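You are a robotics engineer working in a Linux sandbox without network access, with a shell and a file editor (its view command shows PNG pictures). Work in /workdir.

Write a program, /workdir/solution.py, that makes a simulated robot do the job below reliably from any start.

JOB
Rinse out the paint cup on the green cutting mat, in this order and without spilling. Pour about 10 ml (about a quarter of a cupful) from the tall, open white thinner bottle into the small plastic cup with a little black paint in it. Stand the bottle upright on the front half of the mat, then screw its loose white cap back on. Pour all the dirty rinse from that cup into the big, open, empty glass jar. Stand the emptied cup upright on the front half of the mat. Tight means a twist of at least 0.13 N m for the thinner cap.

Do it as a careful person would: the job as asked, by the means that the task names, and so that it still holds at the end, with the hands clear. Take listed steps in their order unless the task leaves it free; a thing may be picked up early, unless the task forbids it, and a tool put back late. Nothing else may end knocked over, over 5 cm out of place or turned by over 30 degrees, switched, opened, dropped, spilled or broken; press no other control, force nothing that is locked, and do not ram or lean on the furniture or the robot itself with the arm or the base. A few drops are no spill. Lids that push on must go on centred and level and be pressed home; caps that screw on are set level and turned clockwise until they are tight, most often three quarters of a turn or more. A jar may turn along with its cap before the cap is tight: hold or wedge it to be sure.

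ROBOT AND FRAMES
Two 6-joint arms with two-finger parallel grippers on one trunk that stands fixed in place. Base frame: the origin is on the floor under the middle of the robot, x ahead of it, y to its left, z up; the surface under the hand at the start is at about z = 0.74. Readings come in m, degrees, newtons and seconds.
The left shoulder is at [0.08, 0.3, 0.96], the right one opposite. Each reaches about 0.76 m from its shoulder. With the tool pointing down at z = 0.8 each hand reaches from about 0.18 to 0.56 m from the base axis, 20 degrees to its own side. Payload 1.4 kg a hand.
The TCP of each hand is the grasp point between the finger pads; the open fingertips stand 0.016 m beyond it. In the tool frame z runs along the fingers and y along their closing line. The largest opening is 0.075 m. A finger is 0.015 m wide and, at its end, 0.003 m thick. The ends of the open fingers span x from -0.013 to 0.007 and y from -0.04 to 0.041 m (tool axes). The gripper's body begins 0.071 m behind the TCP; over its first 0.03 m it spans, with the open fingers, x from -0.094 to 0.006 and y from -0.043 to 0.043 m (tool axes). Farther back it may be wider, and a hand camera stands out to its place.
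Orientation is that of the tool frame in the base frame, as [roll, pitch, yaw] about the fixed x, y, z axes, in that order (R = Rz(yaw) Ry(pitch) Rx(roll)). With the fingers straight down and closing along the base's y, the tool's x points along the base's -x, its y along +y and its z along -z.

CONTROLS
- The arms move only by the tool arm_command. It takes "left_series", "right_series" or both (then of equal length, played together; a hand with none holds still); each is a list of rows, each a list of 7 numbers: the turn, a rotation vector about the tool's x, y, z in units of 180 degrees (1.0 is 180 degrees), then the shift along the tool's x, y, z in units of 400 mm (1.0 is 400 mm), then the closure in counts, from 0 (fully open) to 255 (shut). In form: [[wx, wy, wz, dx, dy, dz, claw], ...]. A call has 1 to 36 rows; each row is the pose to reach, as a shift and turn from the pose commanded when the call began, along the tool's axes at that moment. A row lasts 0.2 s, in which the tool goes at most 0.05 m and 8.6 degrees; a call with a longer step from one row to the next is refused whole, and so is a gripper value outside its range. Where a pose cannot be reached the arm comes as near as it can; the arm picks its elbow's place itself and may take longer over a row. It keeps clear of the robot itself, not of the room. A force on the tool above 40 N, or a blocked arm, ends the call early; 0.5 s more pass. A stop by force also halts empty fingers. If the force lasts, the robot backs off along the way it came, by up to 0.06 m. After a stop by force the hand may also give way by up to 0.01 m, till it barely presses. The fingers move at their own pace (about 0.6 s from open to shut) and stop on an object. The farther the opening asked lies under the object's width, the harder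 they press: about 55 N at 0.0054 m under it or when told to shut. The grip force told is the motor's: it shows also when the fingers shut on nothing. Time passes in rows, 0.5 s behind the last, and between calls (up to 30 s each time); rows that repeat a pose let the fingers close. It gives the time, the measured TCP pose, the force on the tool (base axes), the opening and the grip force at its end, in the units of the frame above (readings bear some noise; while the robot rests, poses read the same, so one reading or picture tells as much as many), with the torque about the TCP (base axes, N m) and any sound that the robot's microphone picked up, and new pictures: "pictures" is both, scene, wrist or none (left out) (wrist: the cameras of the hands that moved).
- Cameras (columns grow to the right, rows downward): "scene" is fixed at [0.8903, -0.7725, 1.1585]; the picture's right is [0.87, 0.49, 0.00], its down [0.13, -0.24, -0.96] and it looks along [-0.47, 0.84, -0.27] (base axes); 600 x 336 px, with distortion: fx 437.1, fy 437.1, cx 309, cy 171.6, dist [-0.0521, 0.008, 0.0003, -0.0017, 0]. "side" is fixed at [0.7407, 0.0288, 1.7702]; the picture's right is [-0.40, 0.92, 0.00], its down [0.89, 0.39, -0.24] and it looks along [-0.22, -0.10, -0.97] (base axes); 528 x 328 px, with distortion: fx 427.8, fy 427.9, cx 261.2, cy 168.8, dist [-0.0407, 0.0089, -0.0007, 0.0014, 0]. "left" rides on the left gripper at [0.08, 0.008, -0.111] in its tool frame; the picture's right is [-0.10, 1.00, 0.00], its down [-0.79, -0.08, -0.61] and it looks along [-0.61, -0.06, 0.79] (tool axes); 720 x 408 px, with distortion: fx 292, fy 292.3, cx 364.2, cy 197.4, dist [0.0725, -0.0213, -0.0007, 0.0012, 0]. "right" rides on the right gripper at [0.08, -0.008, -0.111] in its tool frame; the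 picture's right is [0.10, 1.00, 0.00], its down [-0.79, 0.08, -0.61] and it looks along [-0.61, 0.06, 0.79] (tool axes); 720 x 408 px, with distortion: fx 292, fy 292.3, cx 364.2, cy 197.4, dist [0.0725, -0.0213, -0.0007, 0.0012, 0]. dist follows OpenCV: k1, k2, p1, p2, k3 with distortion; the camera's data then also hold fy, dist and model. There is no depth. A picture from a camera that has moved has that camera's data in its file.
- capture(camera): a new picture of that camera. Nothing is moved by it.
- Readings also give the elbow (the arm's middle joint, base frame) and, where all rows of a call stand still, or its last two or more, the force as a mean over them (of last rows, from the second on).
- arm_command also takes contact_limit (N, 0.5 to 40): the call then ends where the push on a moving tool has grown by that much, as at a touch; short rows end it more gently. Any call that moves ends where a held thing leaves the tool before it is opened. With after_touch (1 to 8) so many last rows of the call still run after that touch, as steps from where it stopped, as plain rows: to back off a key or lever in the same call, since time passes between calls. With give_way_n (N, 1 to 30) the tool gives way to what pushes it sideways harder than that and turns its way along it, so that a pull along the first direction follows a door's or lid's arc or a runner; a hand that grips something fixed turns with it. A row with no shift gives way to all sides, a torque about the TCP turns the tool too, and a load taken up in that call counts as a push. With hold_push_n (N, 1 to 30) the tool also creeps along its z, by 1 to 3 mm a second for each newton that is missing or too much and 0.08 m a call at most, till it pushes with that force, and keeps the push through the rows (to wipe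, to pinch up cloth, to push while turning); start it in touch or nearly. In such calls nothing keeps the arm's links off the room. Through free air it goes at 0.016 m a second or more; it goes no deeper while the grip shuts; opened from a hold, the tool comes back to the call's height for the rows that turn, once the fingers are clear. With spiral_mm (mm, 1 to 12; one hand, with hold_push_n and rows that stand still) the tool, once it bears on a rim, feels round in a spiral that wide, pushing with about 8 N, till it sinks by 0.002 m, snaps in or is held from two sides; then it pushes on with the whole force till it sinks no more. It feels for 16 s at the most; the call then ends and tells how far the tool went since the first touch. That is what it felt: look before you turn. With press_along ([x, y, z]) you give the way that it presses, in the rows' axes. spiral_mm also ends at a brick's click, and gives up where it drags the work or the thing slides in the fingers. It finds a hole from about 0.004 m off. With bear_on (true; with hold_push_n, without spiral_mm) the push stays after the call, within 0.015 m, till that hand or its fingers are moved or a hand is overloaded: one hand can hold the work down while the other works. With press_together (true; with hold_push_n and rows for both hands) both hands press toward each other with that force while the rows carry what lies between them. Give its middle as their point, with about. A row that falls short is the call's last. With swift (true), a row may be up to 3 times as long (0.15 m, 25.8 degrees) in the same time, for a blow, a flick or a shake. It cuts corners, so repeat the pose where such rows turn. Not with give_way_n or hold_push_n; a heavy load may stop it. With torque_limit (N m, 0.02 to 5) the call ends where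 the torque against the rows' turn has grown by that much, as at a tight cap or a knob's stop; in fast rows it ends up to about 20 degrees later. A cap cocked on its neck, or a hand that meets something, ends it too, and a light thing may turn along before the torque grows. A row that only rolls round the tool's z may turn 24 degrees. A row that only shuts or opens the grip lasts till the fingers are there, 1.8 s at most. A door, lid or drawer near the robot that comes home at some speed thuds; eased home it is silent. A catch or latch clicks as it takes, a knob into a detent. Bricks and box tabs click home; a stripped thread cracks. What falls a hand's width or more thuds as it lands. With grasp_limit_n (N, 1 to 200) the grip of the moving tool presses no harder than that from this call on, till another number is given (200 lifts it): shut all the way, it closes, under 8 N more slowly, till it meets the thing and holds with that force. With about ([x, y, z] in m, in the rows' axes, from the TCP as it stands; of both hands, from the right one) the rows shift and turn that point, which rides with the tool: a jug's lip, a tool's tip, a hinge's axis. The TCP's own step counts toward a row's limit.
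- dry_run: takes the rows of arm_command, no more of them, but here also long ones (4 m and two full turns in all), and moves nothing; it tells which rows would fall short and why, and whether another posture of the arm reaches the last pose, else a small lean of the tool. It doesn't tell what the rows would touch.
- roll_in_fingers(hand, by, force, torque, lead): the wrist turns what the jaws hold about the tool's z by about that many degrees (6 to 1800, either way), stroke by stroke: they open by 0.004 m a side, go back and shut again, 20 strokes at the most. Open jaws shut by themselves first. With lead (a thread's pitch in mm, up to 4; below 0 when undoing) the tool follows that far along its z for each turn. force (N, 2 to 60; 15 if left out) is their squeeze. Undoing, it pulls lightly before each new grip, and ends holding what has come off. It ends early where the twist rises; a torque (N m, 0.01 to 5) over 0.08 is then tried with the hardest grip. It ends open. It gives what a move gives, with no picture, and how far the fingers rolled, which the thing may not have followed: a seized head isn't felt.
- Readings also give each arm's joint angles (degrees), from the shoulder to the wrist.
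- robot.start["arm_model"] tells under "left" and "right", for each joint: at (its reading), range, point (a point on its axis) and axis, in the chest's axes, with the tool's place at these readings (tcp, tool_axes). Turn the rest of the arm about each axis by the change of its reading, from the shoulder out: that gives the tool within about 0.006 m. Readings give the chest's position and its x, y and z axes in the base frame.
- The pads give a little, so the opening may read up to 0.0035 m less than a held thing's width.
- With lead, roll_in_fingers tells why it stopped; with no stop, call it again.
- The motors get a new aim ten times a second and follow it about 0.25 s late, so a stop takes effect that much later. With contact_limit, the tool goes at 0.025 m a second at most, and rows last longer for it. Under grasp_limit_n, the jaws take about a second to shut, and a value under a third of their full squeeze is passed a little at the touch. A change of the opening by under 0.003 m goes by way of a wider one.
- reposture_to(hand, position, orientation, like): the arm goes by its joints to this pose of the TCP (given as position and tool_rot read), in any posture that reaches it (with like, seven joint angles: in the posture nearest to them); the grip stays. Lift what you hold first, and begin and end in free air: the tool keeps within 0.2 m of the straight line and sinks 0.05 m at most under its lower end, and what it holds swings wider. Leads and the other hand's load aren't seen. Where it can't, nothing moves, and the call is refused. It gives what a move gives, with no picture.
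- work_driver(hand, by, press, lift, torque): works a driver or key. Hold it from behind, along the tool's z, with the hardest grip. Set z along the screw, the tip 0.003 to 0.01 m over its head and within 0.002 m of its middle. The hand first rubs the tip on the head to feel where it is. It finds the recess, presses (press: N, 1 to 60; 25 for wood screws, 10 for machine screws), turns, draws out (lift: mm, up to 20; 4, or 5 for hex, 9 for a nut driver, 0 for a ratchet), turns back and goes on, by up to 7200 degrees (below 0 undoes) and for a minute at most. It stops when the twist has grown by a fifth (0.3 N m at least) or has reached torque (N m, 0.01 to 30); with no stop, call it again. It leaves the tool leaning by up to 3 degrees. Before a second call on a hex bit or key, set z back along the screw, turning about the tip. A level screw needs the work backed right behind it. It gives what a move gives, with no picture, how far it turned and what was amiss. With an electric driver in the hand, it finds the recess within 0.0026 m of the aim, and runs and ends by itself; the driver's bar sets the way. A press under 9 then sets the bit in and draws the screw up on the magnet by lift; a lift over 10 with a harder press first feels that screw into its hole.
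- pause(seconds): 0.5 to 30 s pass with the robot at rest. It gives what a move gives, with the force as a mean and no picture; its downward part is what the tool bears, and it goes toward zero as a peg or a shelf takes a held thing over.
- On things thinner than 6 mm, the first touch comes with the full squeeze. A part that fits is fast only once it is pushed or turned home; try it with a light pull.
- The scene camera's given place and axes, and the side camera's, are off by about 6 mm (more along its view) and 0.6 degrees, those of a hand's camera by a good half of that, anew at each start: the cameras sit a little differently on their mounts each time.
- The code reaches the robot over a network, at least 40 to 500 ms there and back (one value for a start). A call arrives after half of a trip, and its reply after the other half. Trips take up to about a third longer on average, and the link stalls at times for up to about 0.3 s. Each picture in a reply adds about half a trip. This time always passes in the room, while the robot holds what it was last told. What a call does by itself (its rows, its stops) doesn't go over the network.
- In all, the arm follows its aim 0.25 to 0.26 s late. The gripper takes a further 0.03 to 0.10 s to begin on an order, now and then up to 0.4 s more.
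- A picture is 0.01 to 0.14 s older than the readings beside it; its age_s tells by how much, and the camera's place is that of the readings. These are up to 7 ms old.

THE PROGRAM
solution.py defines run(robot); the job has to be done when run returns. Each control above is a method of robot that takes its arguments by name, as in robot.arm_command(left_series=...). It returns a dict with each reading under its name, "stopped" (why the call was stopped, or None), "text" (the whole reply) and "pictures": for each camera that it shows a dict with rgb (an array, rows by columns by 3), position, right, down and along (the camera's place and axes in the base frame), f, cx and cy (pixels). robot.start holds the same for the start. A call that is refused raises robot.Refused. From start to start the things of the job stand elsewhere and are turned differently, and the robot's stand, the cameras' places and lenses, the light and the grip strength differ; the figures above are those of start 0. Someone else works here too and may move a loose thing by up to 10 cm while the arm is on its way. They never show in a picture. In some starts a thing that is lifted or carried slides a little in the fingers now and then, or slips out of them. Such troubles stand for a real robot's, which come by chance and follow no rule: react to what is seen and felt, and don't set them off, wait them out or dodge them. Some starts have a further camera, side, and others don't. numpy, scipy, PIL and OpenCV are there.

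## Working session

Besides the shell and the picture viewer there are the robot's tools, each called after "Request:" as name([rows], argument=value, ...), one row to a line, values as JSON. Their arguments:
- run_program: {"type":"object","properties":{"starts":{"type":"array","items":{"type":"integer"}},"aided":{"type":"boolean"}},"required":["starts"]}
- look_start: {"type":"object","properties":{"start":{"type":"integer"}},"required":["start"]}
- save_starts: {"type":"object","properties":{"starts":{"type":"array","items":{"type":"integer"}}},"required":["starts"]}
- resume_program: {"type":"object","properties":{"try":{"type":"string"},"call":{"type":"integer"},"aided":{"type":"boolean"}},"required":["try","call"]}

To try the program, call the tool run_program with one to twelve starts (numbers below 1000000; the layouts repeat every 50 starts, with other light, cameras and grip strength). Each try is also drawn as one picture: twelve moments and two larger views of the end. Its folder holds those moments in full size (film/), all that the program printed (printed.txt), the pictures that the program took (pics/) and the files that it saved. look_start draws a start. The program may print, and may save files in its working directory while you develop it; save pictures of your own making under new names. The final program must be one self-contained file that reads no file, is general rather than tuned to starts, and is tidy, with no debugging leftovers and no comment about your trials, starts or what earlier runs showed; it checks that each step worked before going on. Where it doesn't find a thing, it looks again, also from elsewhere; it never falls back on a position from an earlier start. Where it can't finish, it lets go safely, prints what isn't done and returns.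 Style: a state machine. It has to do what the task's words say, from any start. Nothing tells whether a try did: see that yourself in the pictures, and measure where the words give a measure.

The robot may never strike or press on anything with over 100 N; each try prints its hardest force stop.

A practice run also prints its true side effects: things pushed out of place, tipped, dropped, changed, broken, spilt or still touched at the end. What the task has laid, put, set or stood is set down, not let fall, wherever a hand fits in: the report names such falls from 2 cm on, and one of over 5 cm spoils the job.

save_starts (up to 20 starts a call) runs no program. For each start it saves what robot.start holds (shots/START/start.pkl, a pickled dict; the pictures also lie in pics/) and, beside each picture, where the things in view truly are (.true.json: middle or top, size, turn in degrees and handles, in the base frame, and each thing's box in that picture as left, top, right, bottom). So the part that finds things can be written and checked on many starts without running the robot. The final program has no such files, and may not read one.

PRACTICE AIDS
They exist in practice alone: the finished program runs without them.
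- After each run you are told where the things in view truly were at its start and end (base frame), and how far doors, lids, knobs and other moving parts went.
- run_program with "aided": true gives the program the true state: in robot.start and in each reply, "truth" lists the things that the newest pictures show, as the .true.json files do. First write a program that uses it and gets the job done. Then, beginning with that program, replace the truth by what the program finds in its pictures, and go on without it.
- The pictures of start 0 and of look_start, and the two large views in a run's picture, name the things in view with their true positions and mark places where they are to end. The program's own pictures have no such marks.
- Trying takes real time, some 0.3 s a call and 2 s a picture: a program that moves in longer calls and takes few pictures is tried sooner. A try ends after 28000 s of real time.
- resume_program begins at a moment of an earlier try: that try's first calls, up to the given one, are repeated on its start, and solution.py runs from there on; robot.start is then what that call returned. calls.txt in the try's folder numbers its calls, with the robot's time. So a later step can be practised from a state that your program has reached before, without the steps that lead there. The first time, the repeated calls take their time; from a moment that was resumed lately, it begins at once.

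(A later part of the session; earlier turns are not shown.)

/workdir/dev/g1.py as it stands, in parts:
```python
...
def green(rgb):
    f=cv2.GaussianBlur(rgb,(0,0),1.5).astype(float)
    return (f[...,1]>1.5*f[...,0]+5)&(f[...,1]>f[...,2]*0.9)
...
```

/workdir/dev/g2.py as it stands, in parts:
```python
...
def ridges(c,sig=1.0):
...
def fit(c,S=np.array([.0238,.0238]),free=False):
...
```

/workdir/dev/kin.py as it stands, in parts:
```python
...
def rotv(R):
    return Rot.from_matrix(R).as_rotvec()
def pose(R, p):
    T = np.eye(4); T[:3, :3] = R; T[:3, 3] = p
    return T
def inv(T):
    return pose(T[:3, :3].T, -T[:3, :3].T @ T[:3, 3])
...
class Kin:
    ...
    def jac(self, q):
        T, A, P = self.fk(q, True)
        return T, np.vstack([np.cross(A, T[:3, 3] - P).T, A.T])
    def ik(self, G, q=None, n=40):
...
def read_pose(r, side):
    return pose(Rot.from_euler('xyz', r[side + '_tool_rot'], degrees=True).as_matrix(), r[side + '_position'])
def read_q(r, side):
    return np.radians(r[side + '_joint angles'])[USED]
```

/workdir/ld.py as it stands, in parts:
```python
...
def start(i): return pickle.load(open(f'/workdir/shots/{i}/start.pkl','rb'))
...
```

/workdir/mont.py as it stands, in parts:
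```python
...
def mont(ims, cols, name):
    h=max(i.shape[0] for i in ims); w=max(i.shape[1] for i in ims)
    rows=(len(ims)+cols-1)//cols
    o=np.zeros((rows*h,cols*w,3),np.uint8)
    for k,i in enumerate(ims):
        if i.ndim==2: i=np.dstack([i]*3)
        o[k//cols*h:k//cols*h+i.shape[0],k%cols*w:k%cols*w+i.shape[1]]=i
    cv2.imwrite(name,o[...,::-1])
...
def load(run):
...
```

View /workdir/v/a.png

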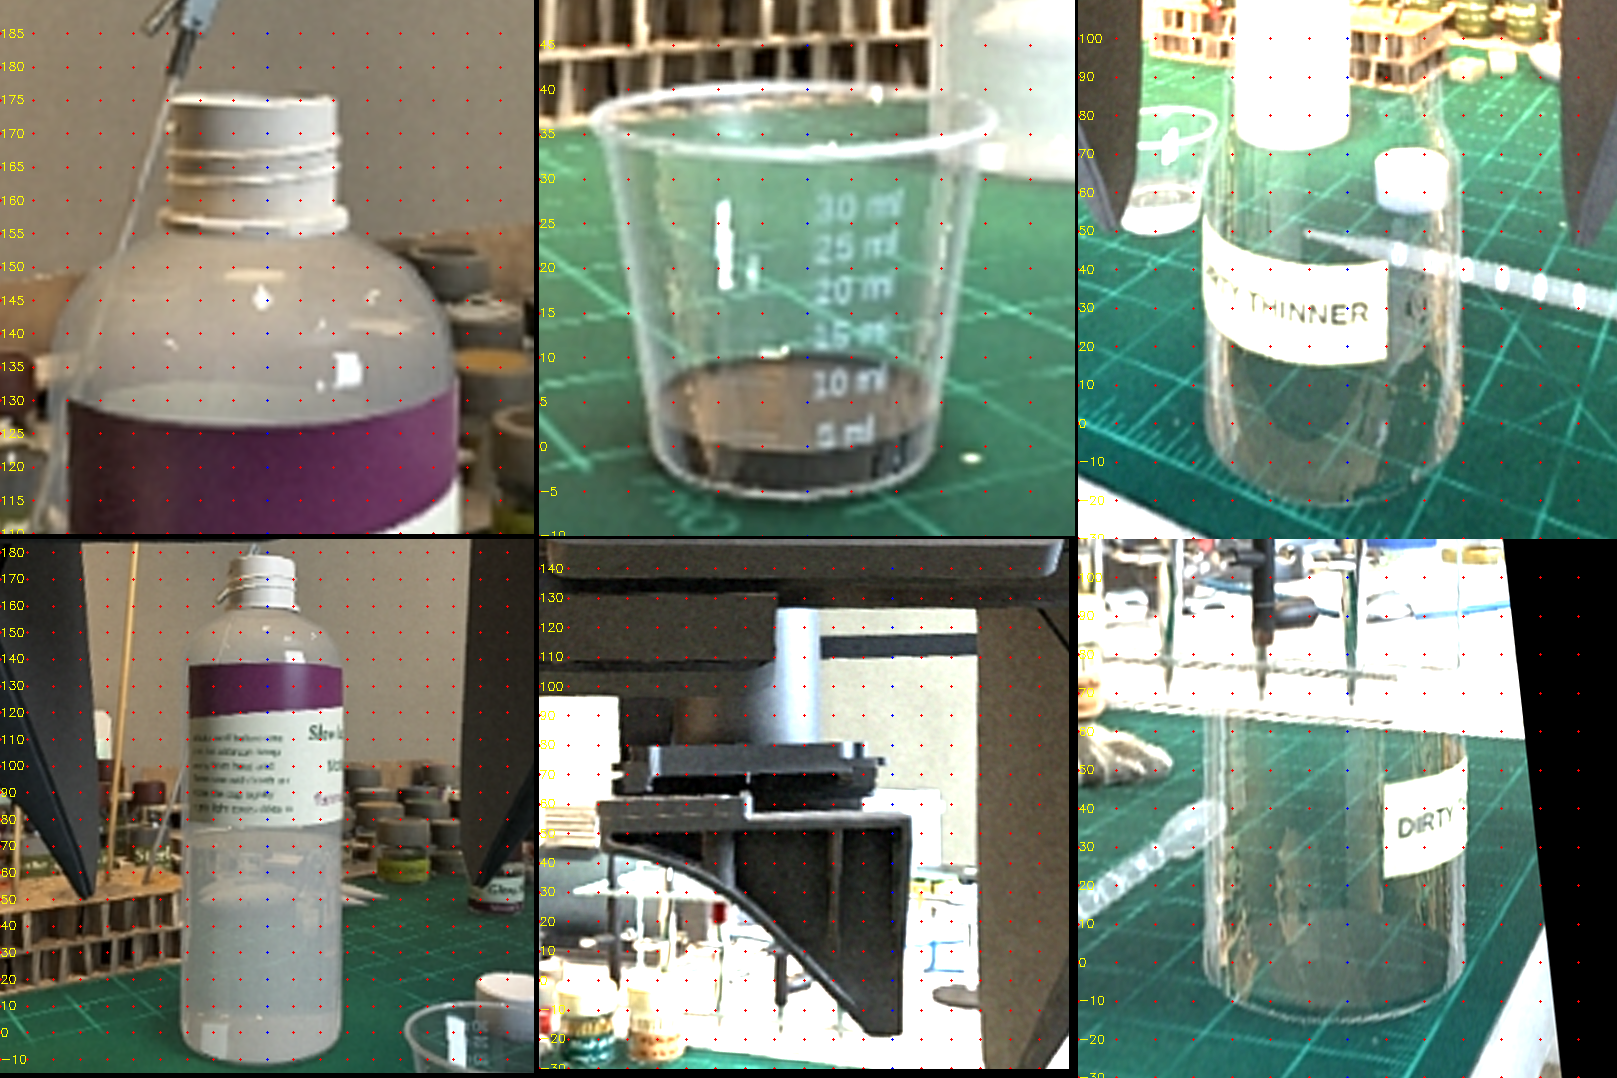

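```bash
cd /workdir; cat > dev/g5.py <<'E'
from g2 import *
np.set_printoptions(suppress=True,linewidth=200)
d4=load('004'); d5=load('005')
for h in ('left','right'):
    k=Kin(d4['start'],h)
    for d in (d4,):
        qp=k.at
        for l in d['log']:
            qc=k.ik(l['cmd'][h],read_q(l,h))[0]
            if np.abs(qc-qp).max()<0.02: continue
            qr=k.ik(read_pose(l,h),read_q(l,h))[0]
            print(h,np.degrees(qc-qp).round(0),np.degrees(qc-qr).round(2),np.degrees(qr-read_q(l,h)).round(2)); qp=qc
for s in (.025,.0254):
  S=np.array([s,s])
  for h in ('left','right'):
    k=Kin(d4['start'],h); rows=[];ys=[]; O=None
    for p in d4['pics']+d5['pics']:
        if p['cam']!=h: continue
        c,o,_,e,_=fit(p,S)
        Cn=pose(np.array([p['right'],p['down'],p['along']]).T,p['position']); Ct=pose(np.array([c['right'],c['down'],c['along']]).T,c['position'])
        M=read_pose(p['r'],h); Tt=Ct@inv(Cn)@M; dt=(Tt[:3,3]-M[:3,3])
        if O is None: O=o-dt[:2]
        sh=O-o; sh-=np.round((sh+dt[:2])/s)*s; dt[:2]+=sh
        T,J=k.jac(read_q(p['r'],h)); R=T[:3,:3]
        A=np.zeros((6,18)); A[:,:6]=J; A[:3,6:9]=R; A[3:,9:12]=R; A[:3,12:15]=np.eye(3)
        A[:,15:18]=J[:,1:4]*(-J[2,1:4]/0.3)
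        rows.append(A); ys.append(np.r_[dt,rotv(Tt[:3,:3]@M[:3,:3].T)])
    W=np.tile([1/.0005]*3+[1/.002]*3,len(rows)); A=np.vstack(rows); y=np.concatenate(ys)
    pr=np.array([.03]*6+[.002]*3+[.005]*3+[.02,.02,.0001]+[.01]*3)
    x=np.linalg.lstsq(np.vstack([A*W[:,None],np.diag(1/pr)]),np.r_[y*W,np.zeros(18)],rcond=None)[0]
    r=(y-A@x).reshape(-1,6)
    print(s,h,np.degrees(x[:6]).round(2),(x[6:9]*1e3).round(1),np.degrees(x[9:12]).round(2),(x[12:15]*1e3).round(1),np.degrees(x[15:]).round(2),'res',(r.std(0)*([1e3]*3+[57]*3)).round(2))
E
python3 dev/g5.py
```

```text
left [24. -8.  1. -7.  1.  4.] [ 0.16 -0.59  0.1  -0.3   0.27  0.04] [-0.04  0.02 -0.1   0.01  0.02  0.05]
left [17.  2. -2.  0. 12. 36.] [ 0.11  0.91 -0.84  0.24  0.2   0.45] [ 0.   -0.06 -0.04  0.02  0.05  0.  ]
left [-27.  -9.  25. -23. -24. -63.] [-0.52 -0.46  0.07  0.04 -0.73 -0.68] [-0.02  0.03 -0.01  0.05  0.06  0.08]
left [ 14.  19. -51.  40.  11.  27.] [ 0.11  0.59 -0.5   0.12  0.17  0.3 ] [ 0.09  0.11 -0.2   0.12  0.01  0.08]
left [ -8.   3.   8.   4.  -1. -63.] [-0.29  0.74 -0.1   0.51 -0.22 -0.29] [-0.02  0.06 -0.11  0.1   0.02 -0.01]
left [12. -2.  4. -1.  0. 72.] [ 0.14 -0.52 -0.14  0.15  0.01  0.34] [-0.02  0.02 -0.05  0.05 -0.   -0.02]
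left [  6. -26.  56. -63.  11.   3.] [ 0.21 -0.46  0.17  0.01  0.15  0.21] [ 0.    0.05  0.   -0.02  0.05  0.  ]
left [-39.  23. -41.  51. -11. -16.] [ 0.04  0.64 -0.66  0.42 -0.4   0.04] [-0.   -0.03  0.02  0.02 -0.   -0.  ]
right [24. -9.  1. -7.  1.  4.] [ 0.12 -0.82  0.26 -0.53  0.17 -0.  ] [-0.03  0.04 -0.05 -0.06 -0.   -0.04]
right [17.  2. -2.  0. 12. 36.] [ 0.05  0.61 -0.46 -0.03  0.14  0.26] [ 0.03 -0.01  0.03 -0.03  0.09 -0.04]
right [-27.  -9.  25. -23. -24. -63.] [-0.15 -0.59  0.52 -0.51 -0.19 -0.21] [-0.02 -0.04 -0.06  0.12 -0.11 -0.02]
right [ 14.  19. -51.  40.  11.  27.] [ 0.1   0.28 -0.01 -0.26  0.15  0.19] [-0.03  0.11 -0.18  0.2   0.01 -0.04]
right [ -8.   3.   8.   4.  -1. -63.] [-0.08  0.42  0.63 -0.02 -0.02 -0.09] [-0.04  0.09 -0.15  0.14 -0.08 -0.03]
right [12. -2.  4. -1.  0. 72.] [ 0.28 -0.93  0.43 -0.31  0.07  0.38] [ 0.    0.01 -0.01  0.01  0.03  0.  ]
right [  6. -26.  56. -63.  11.   3.] [ 0.34 -0.53  0.57 -0.53  0.49  0.27] [-0.07 -0.04  0.03 -0.05 -0.12 -0.1 ]
right [-39.  23. -41.  51. -10. -16.] [ 0.06  0.47 -0.39  0.22 -0.2  -0.04] [-0.03  0.01 -0.05  0.05 -0.01 -0.03]
0.025 left [-0.25 -0.77  0.71 -2.77 -0.55  0.95] [ 0.1  2.1 -0.2] [ 0.09  0.03 -0.06] [-5.7  1.6 -0. ] [ 0.29  0.52 -0.22] res [0.8  1.32 0.81 0.12 0.08 0.18]
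0.025 right [ 0.17 -0.72 -0.56  1.62  0.41  1.63] [-1.6 -1.9  5.1] [-0.17 -0.18  0.08] [ 5.4  2.5 -0. ] [0.49 0.93 0.35] res [0.87 0.78 0.5  0.07 0.07 0.09]
0.0254 left [-0.26 -1.05  0.86 -2.35 -0.54  0.94] [ 2.2  2.3 -2.5] [ 0.11  0.02 -0.06] [-3.2 -0.4  0. ] [0.35 0.06 0.14] res [0.29 0.66 0.55 0.12 0.07 0.18]
0.0254 right [ 0.16 -0.15 -0.34  1.66  0.41  1.63] [ 1.  -1.6  0.6] [-0.17 -0.16  0.07] [ 8.   3.6 -0. ] [0.04 0.51 0.47] res [0.53 0.63 0.4  0.05 0.07 0.09]
```

```bash
cd /workdir; cat > dev/g6.py <<'E'
from g2 import *
np.set_printoptions(suppress=True,linewidth=200)
ims=[]
for h in ('left','right'):
    Ms=[]
    for i in range(50):
        s=start(i); p=s['pictures'][h]
        Cn=pose(np.array([p['right'],p['down'],p['along']]).T,p['position']); Ms.append(inv(read_pose(s,h))@Cn)
    print(np.mean(Ms,0).round(4))
    med=np.median([start(i)['pictures'][h]['rgb'] for i in range(50)],0).astype(np.uint8)
    ims.append(cv2.resize(cv2.convertScaleAbs(med[130:408,100:630],alpha=1.7),None,fx=2.5,fy=2.5,interpolation=cv2.INTER_CUBIC))
E=np.zeros((408,720))
for i in range(50): E+=cv2.Canny(start(i)['pictures']['right']['rgb'],40,90)/255
ims.append(cv2.resize((E*25).clip(0,255).astype(np.uint8)[130:408,100:630],None,fx=2.5,fy=2.5))
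mont(ims,1,'v/a.png')
E
python3 dev/g6.py
```

```text
[[-0.0975 -0.7871 -0.6091  0.0803]
 [ 0.9952 -0.077  -0.0598  0.0075]
 [ 0.0002 -0.612   0.7909 -0.1098]
 [ 0.      0.      0.      1.    ]]
[[ 0.0973 -0.7871 -0.6091  0.0803]
 [ 0.9953  0.0771  0.0595 -0.0077]
 [ 0.0001 -0.612   0.7909 -0.1103]
 [ 0.      0.      0.      1.    ]]
```

View /workdir/v/a.png

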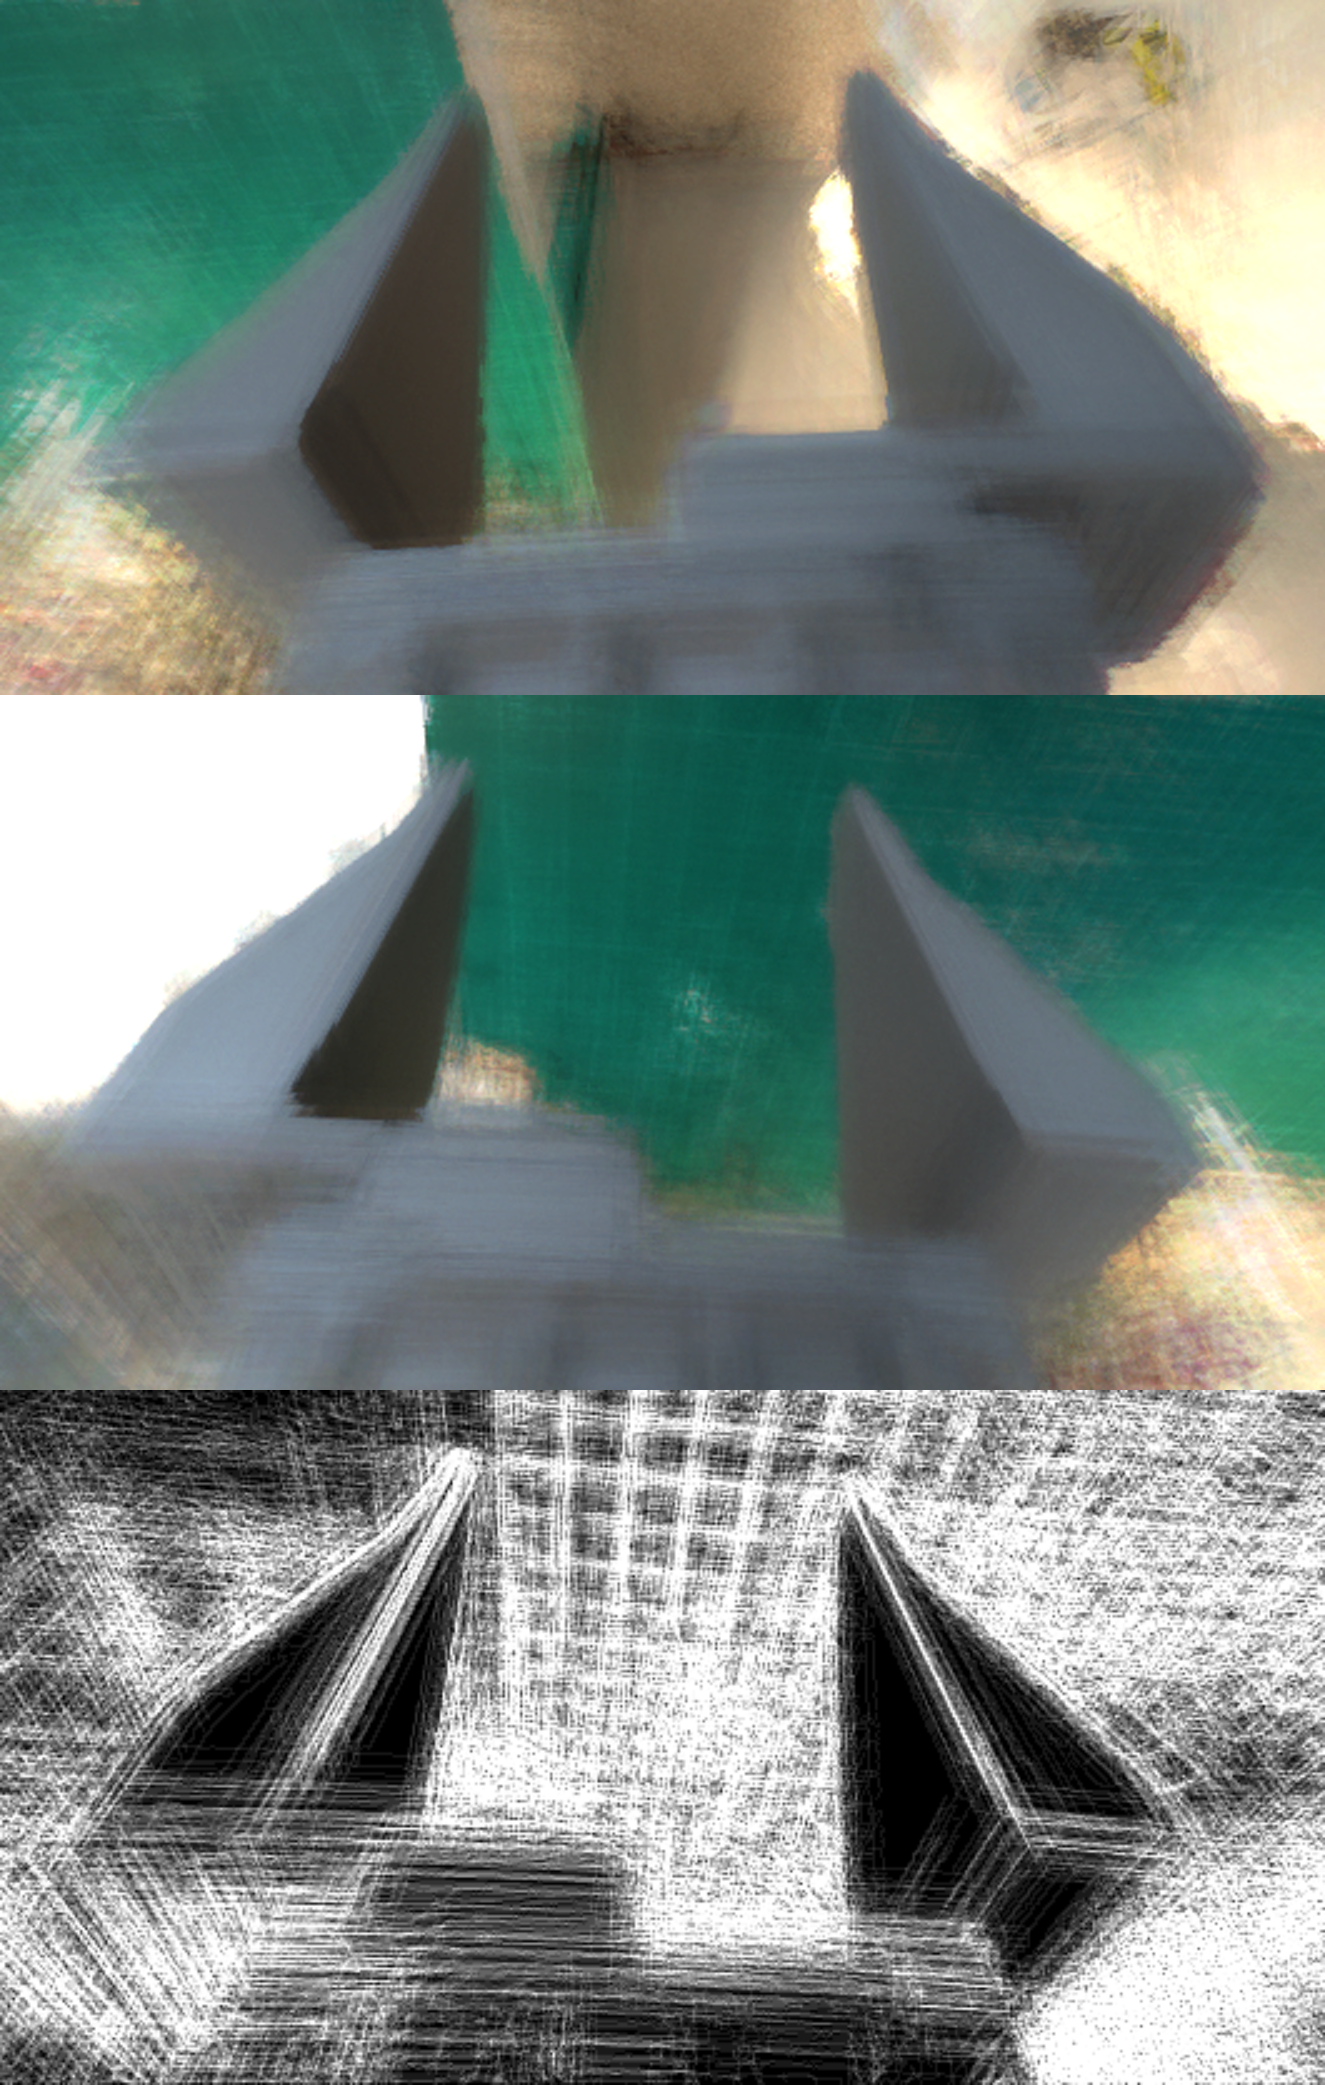

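```bash
cd /workdir; cat > dev/g7.py <<'E'
from g2 import *
d=load('004'); e=load('005'); ims=[]
P=[d['pics'][i] for i in (1,3,7,8,12)]+[e['pics'][-2]]+[start(i)['pictures']['right'] for i in (1,4,14,20)]
for p in P:
    f=cv2.GaussianBlur(p['rgb'].astype(np.float32),(0,0),0.8); hp=f-cv2.GaussianBlur(f,(0,0),3)
    uv,_=ridges(p); u,v=uv.round().astype(int).T
    k=np.median(hp[v,u,0]/hp[v,u,1]); print(round(k,2),np.median(f[v,u],0).round(),np.median(f[green(p['rgb'])],0).round())
    ims.append(((f[...,0]-k*f[...,1]+35)*3).clip(0,255).astype(np.uint8)[::-1,::-1][110:])
mont(ims,2,'v/a.png')
E
python3 dev/g7.py
```

```text
0.58 [24. 76. 64.] [17. 62. 51.]
0.58 [29. 84. 70.] [23. 73. 59.]
0.57 [18. 71. 59.] [12. 56. 46.]
0.57 [21. 69. 58.] [15. 55. 44.]
0.54 [21. 70. 58.] [15. 57. 46.]
0.55 [20. 70. 59.] [14. 55. 45.]Traceback (most recent call last):
  File "/workdir/dev/g7.py", line 7, in <module>
    k=np.median(hp[v,u,0]/hp[v,u,1]); print(round(k,2),np.median(f[v,u],0).round(),np.median(f[green(p['rgb'])],0).round())
                ~~^^^^^^^
IndexError: index 720 is out of bounds for axis 1 with size 720
```

View /workdir/v/a.png

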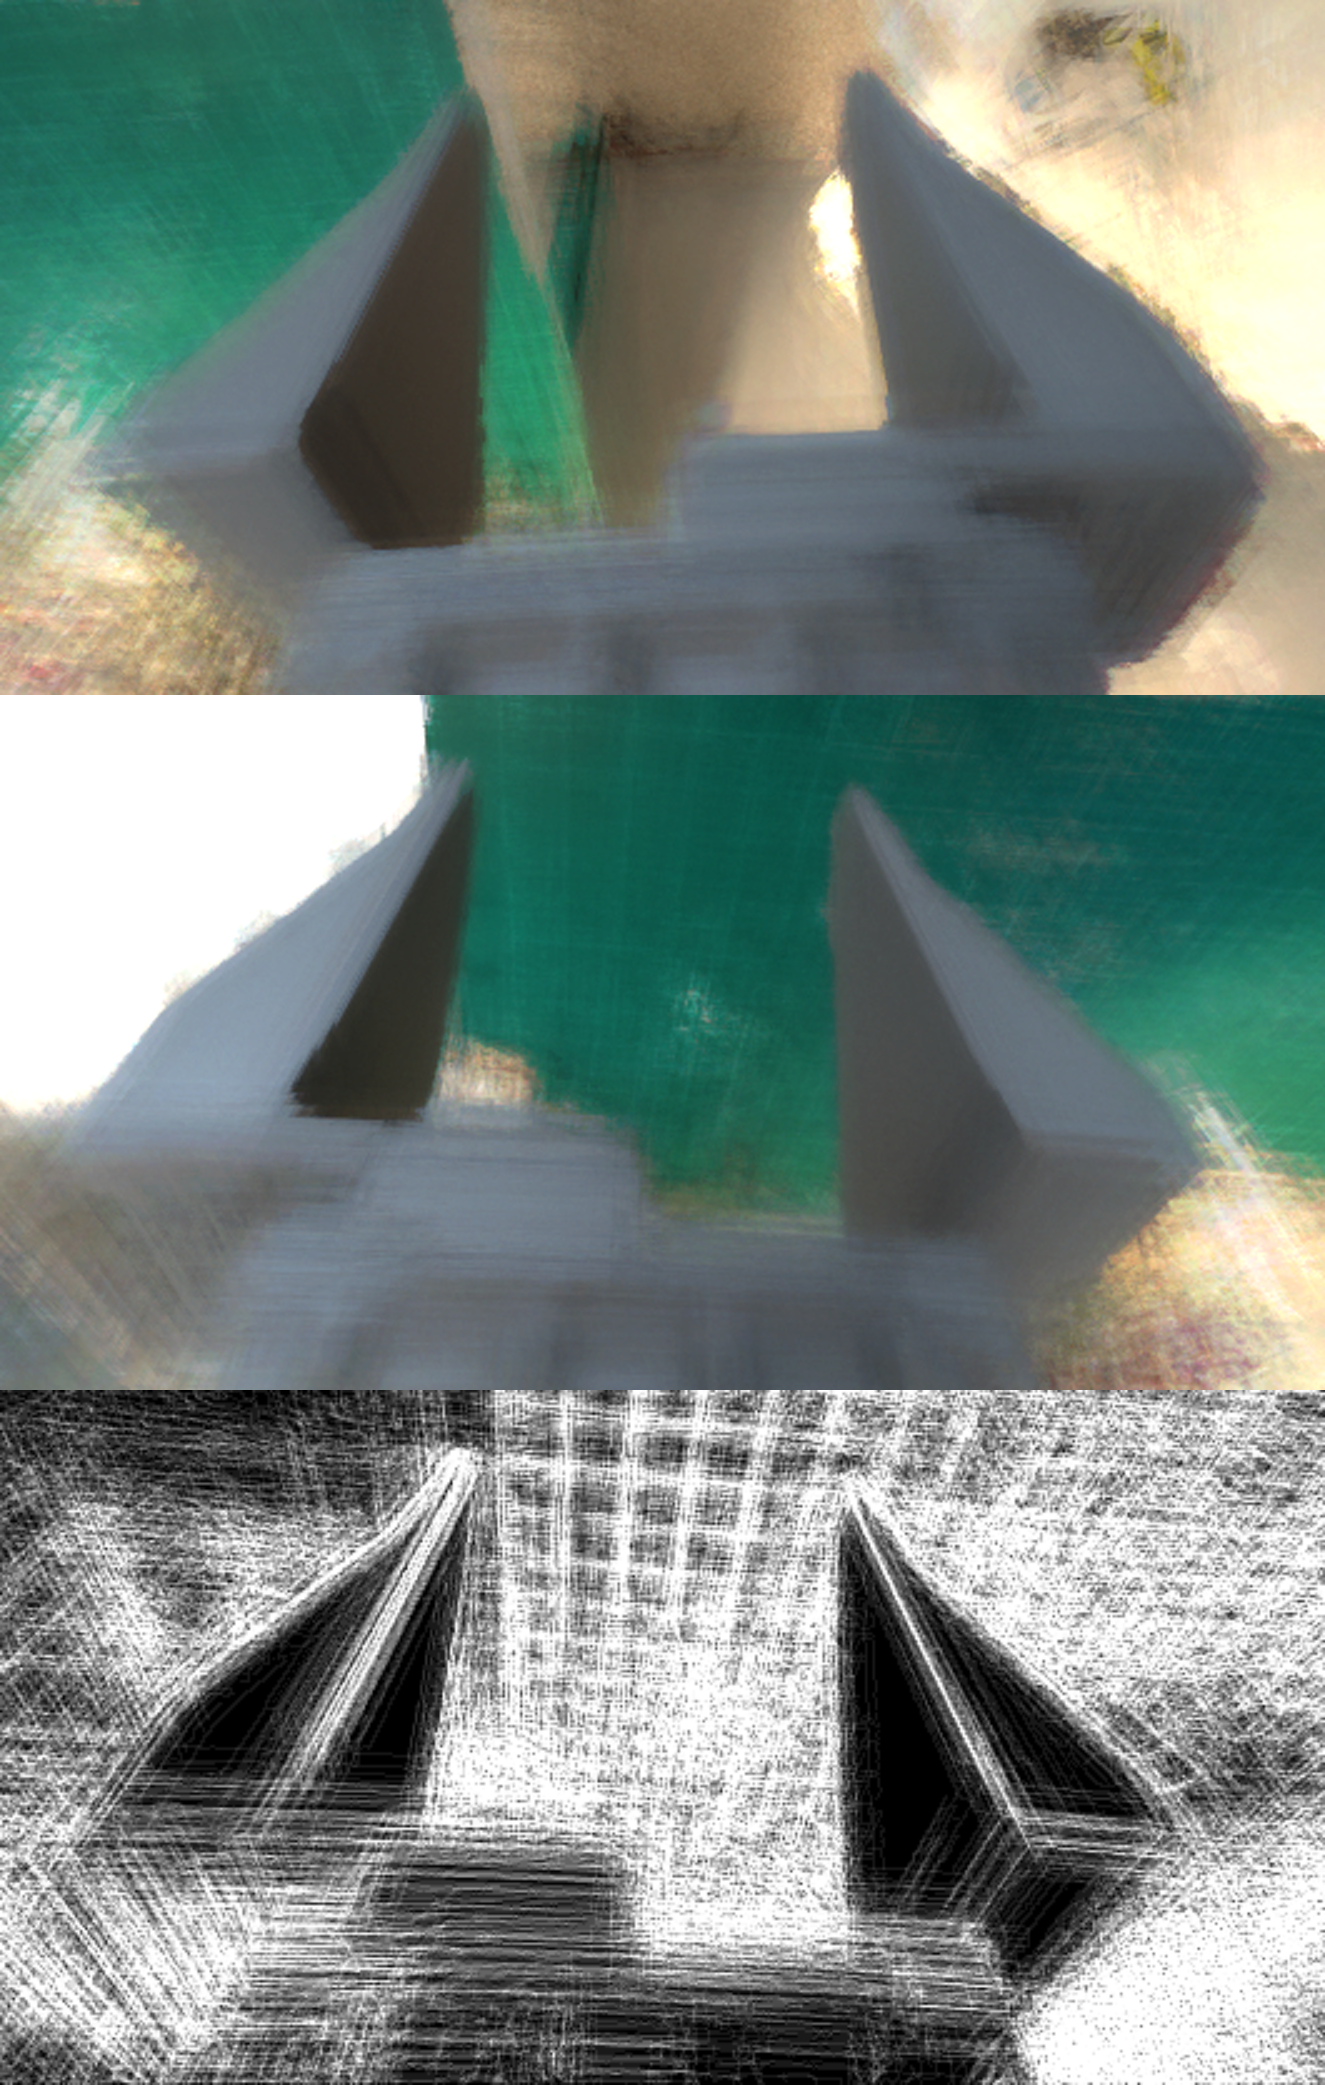

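```bash
cd /workdir; rm v/a.png; sed -i 's/uv.round().astype(int).T/uv.astype(int).T/' dev/g7.py; sed -i 's/^    ims.append.*/    ims.append((f[...,0]\/(f[...,1]+3)*260).clip(0,255).astype(np.uint8)[::-1,::-1][110:])/' dev/g7.py; python3 dev/g7.py >/dev/null
```

```text
/workdir/dev/g7.py:7: RuntimeWarning: divide by zero encountered in divide
  k=np.median(hp[v,u,0]/hp[v,u,1]); print(round(k,2),np.median(f[v,u],0).round(),np.median(f[green(p['rgb'])],0).round())
```

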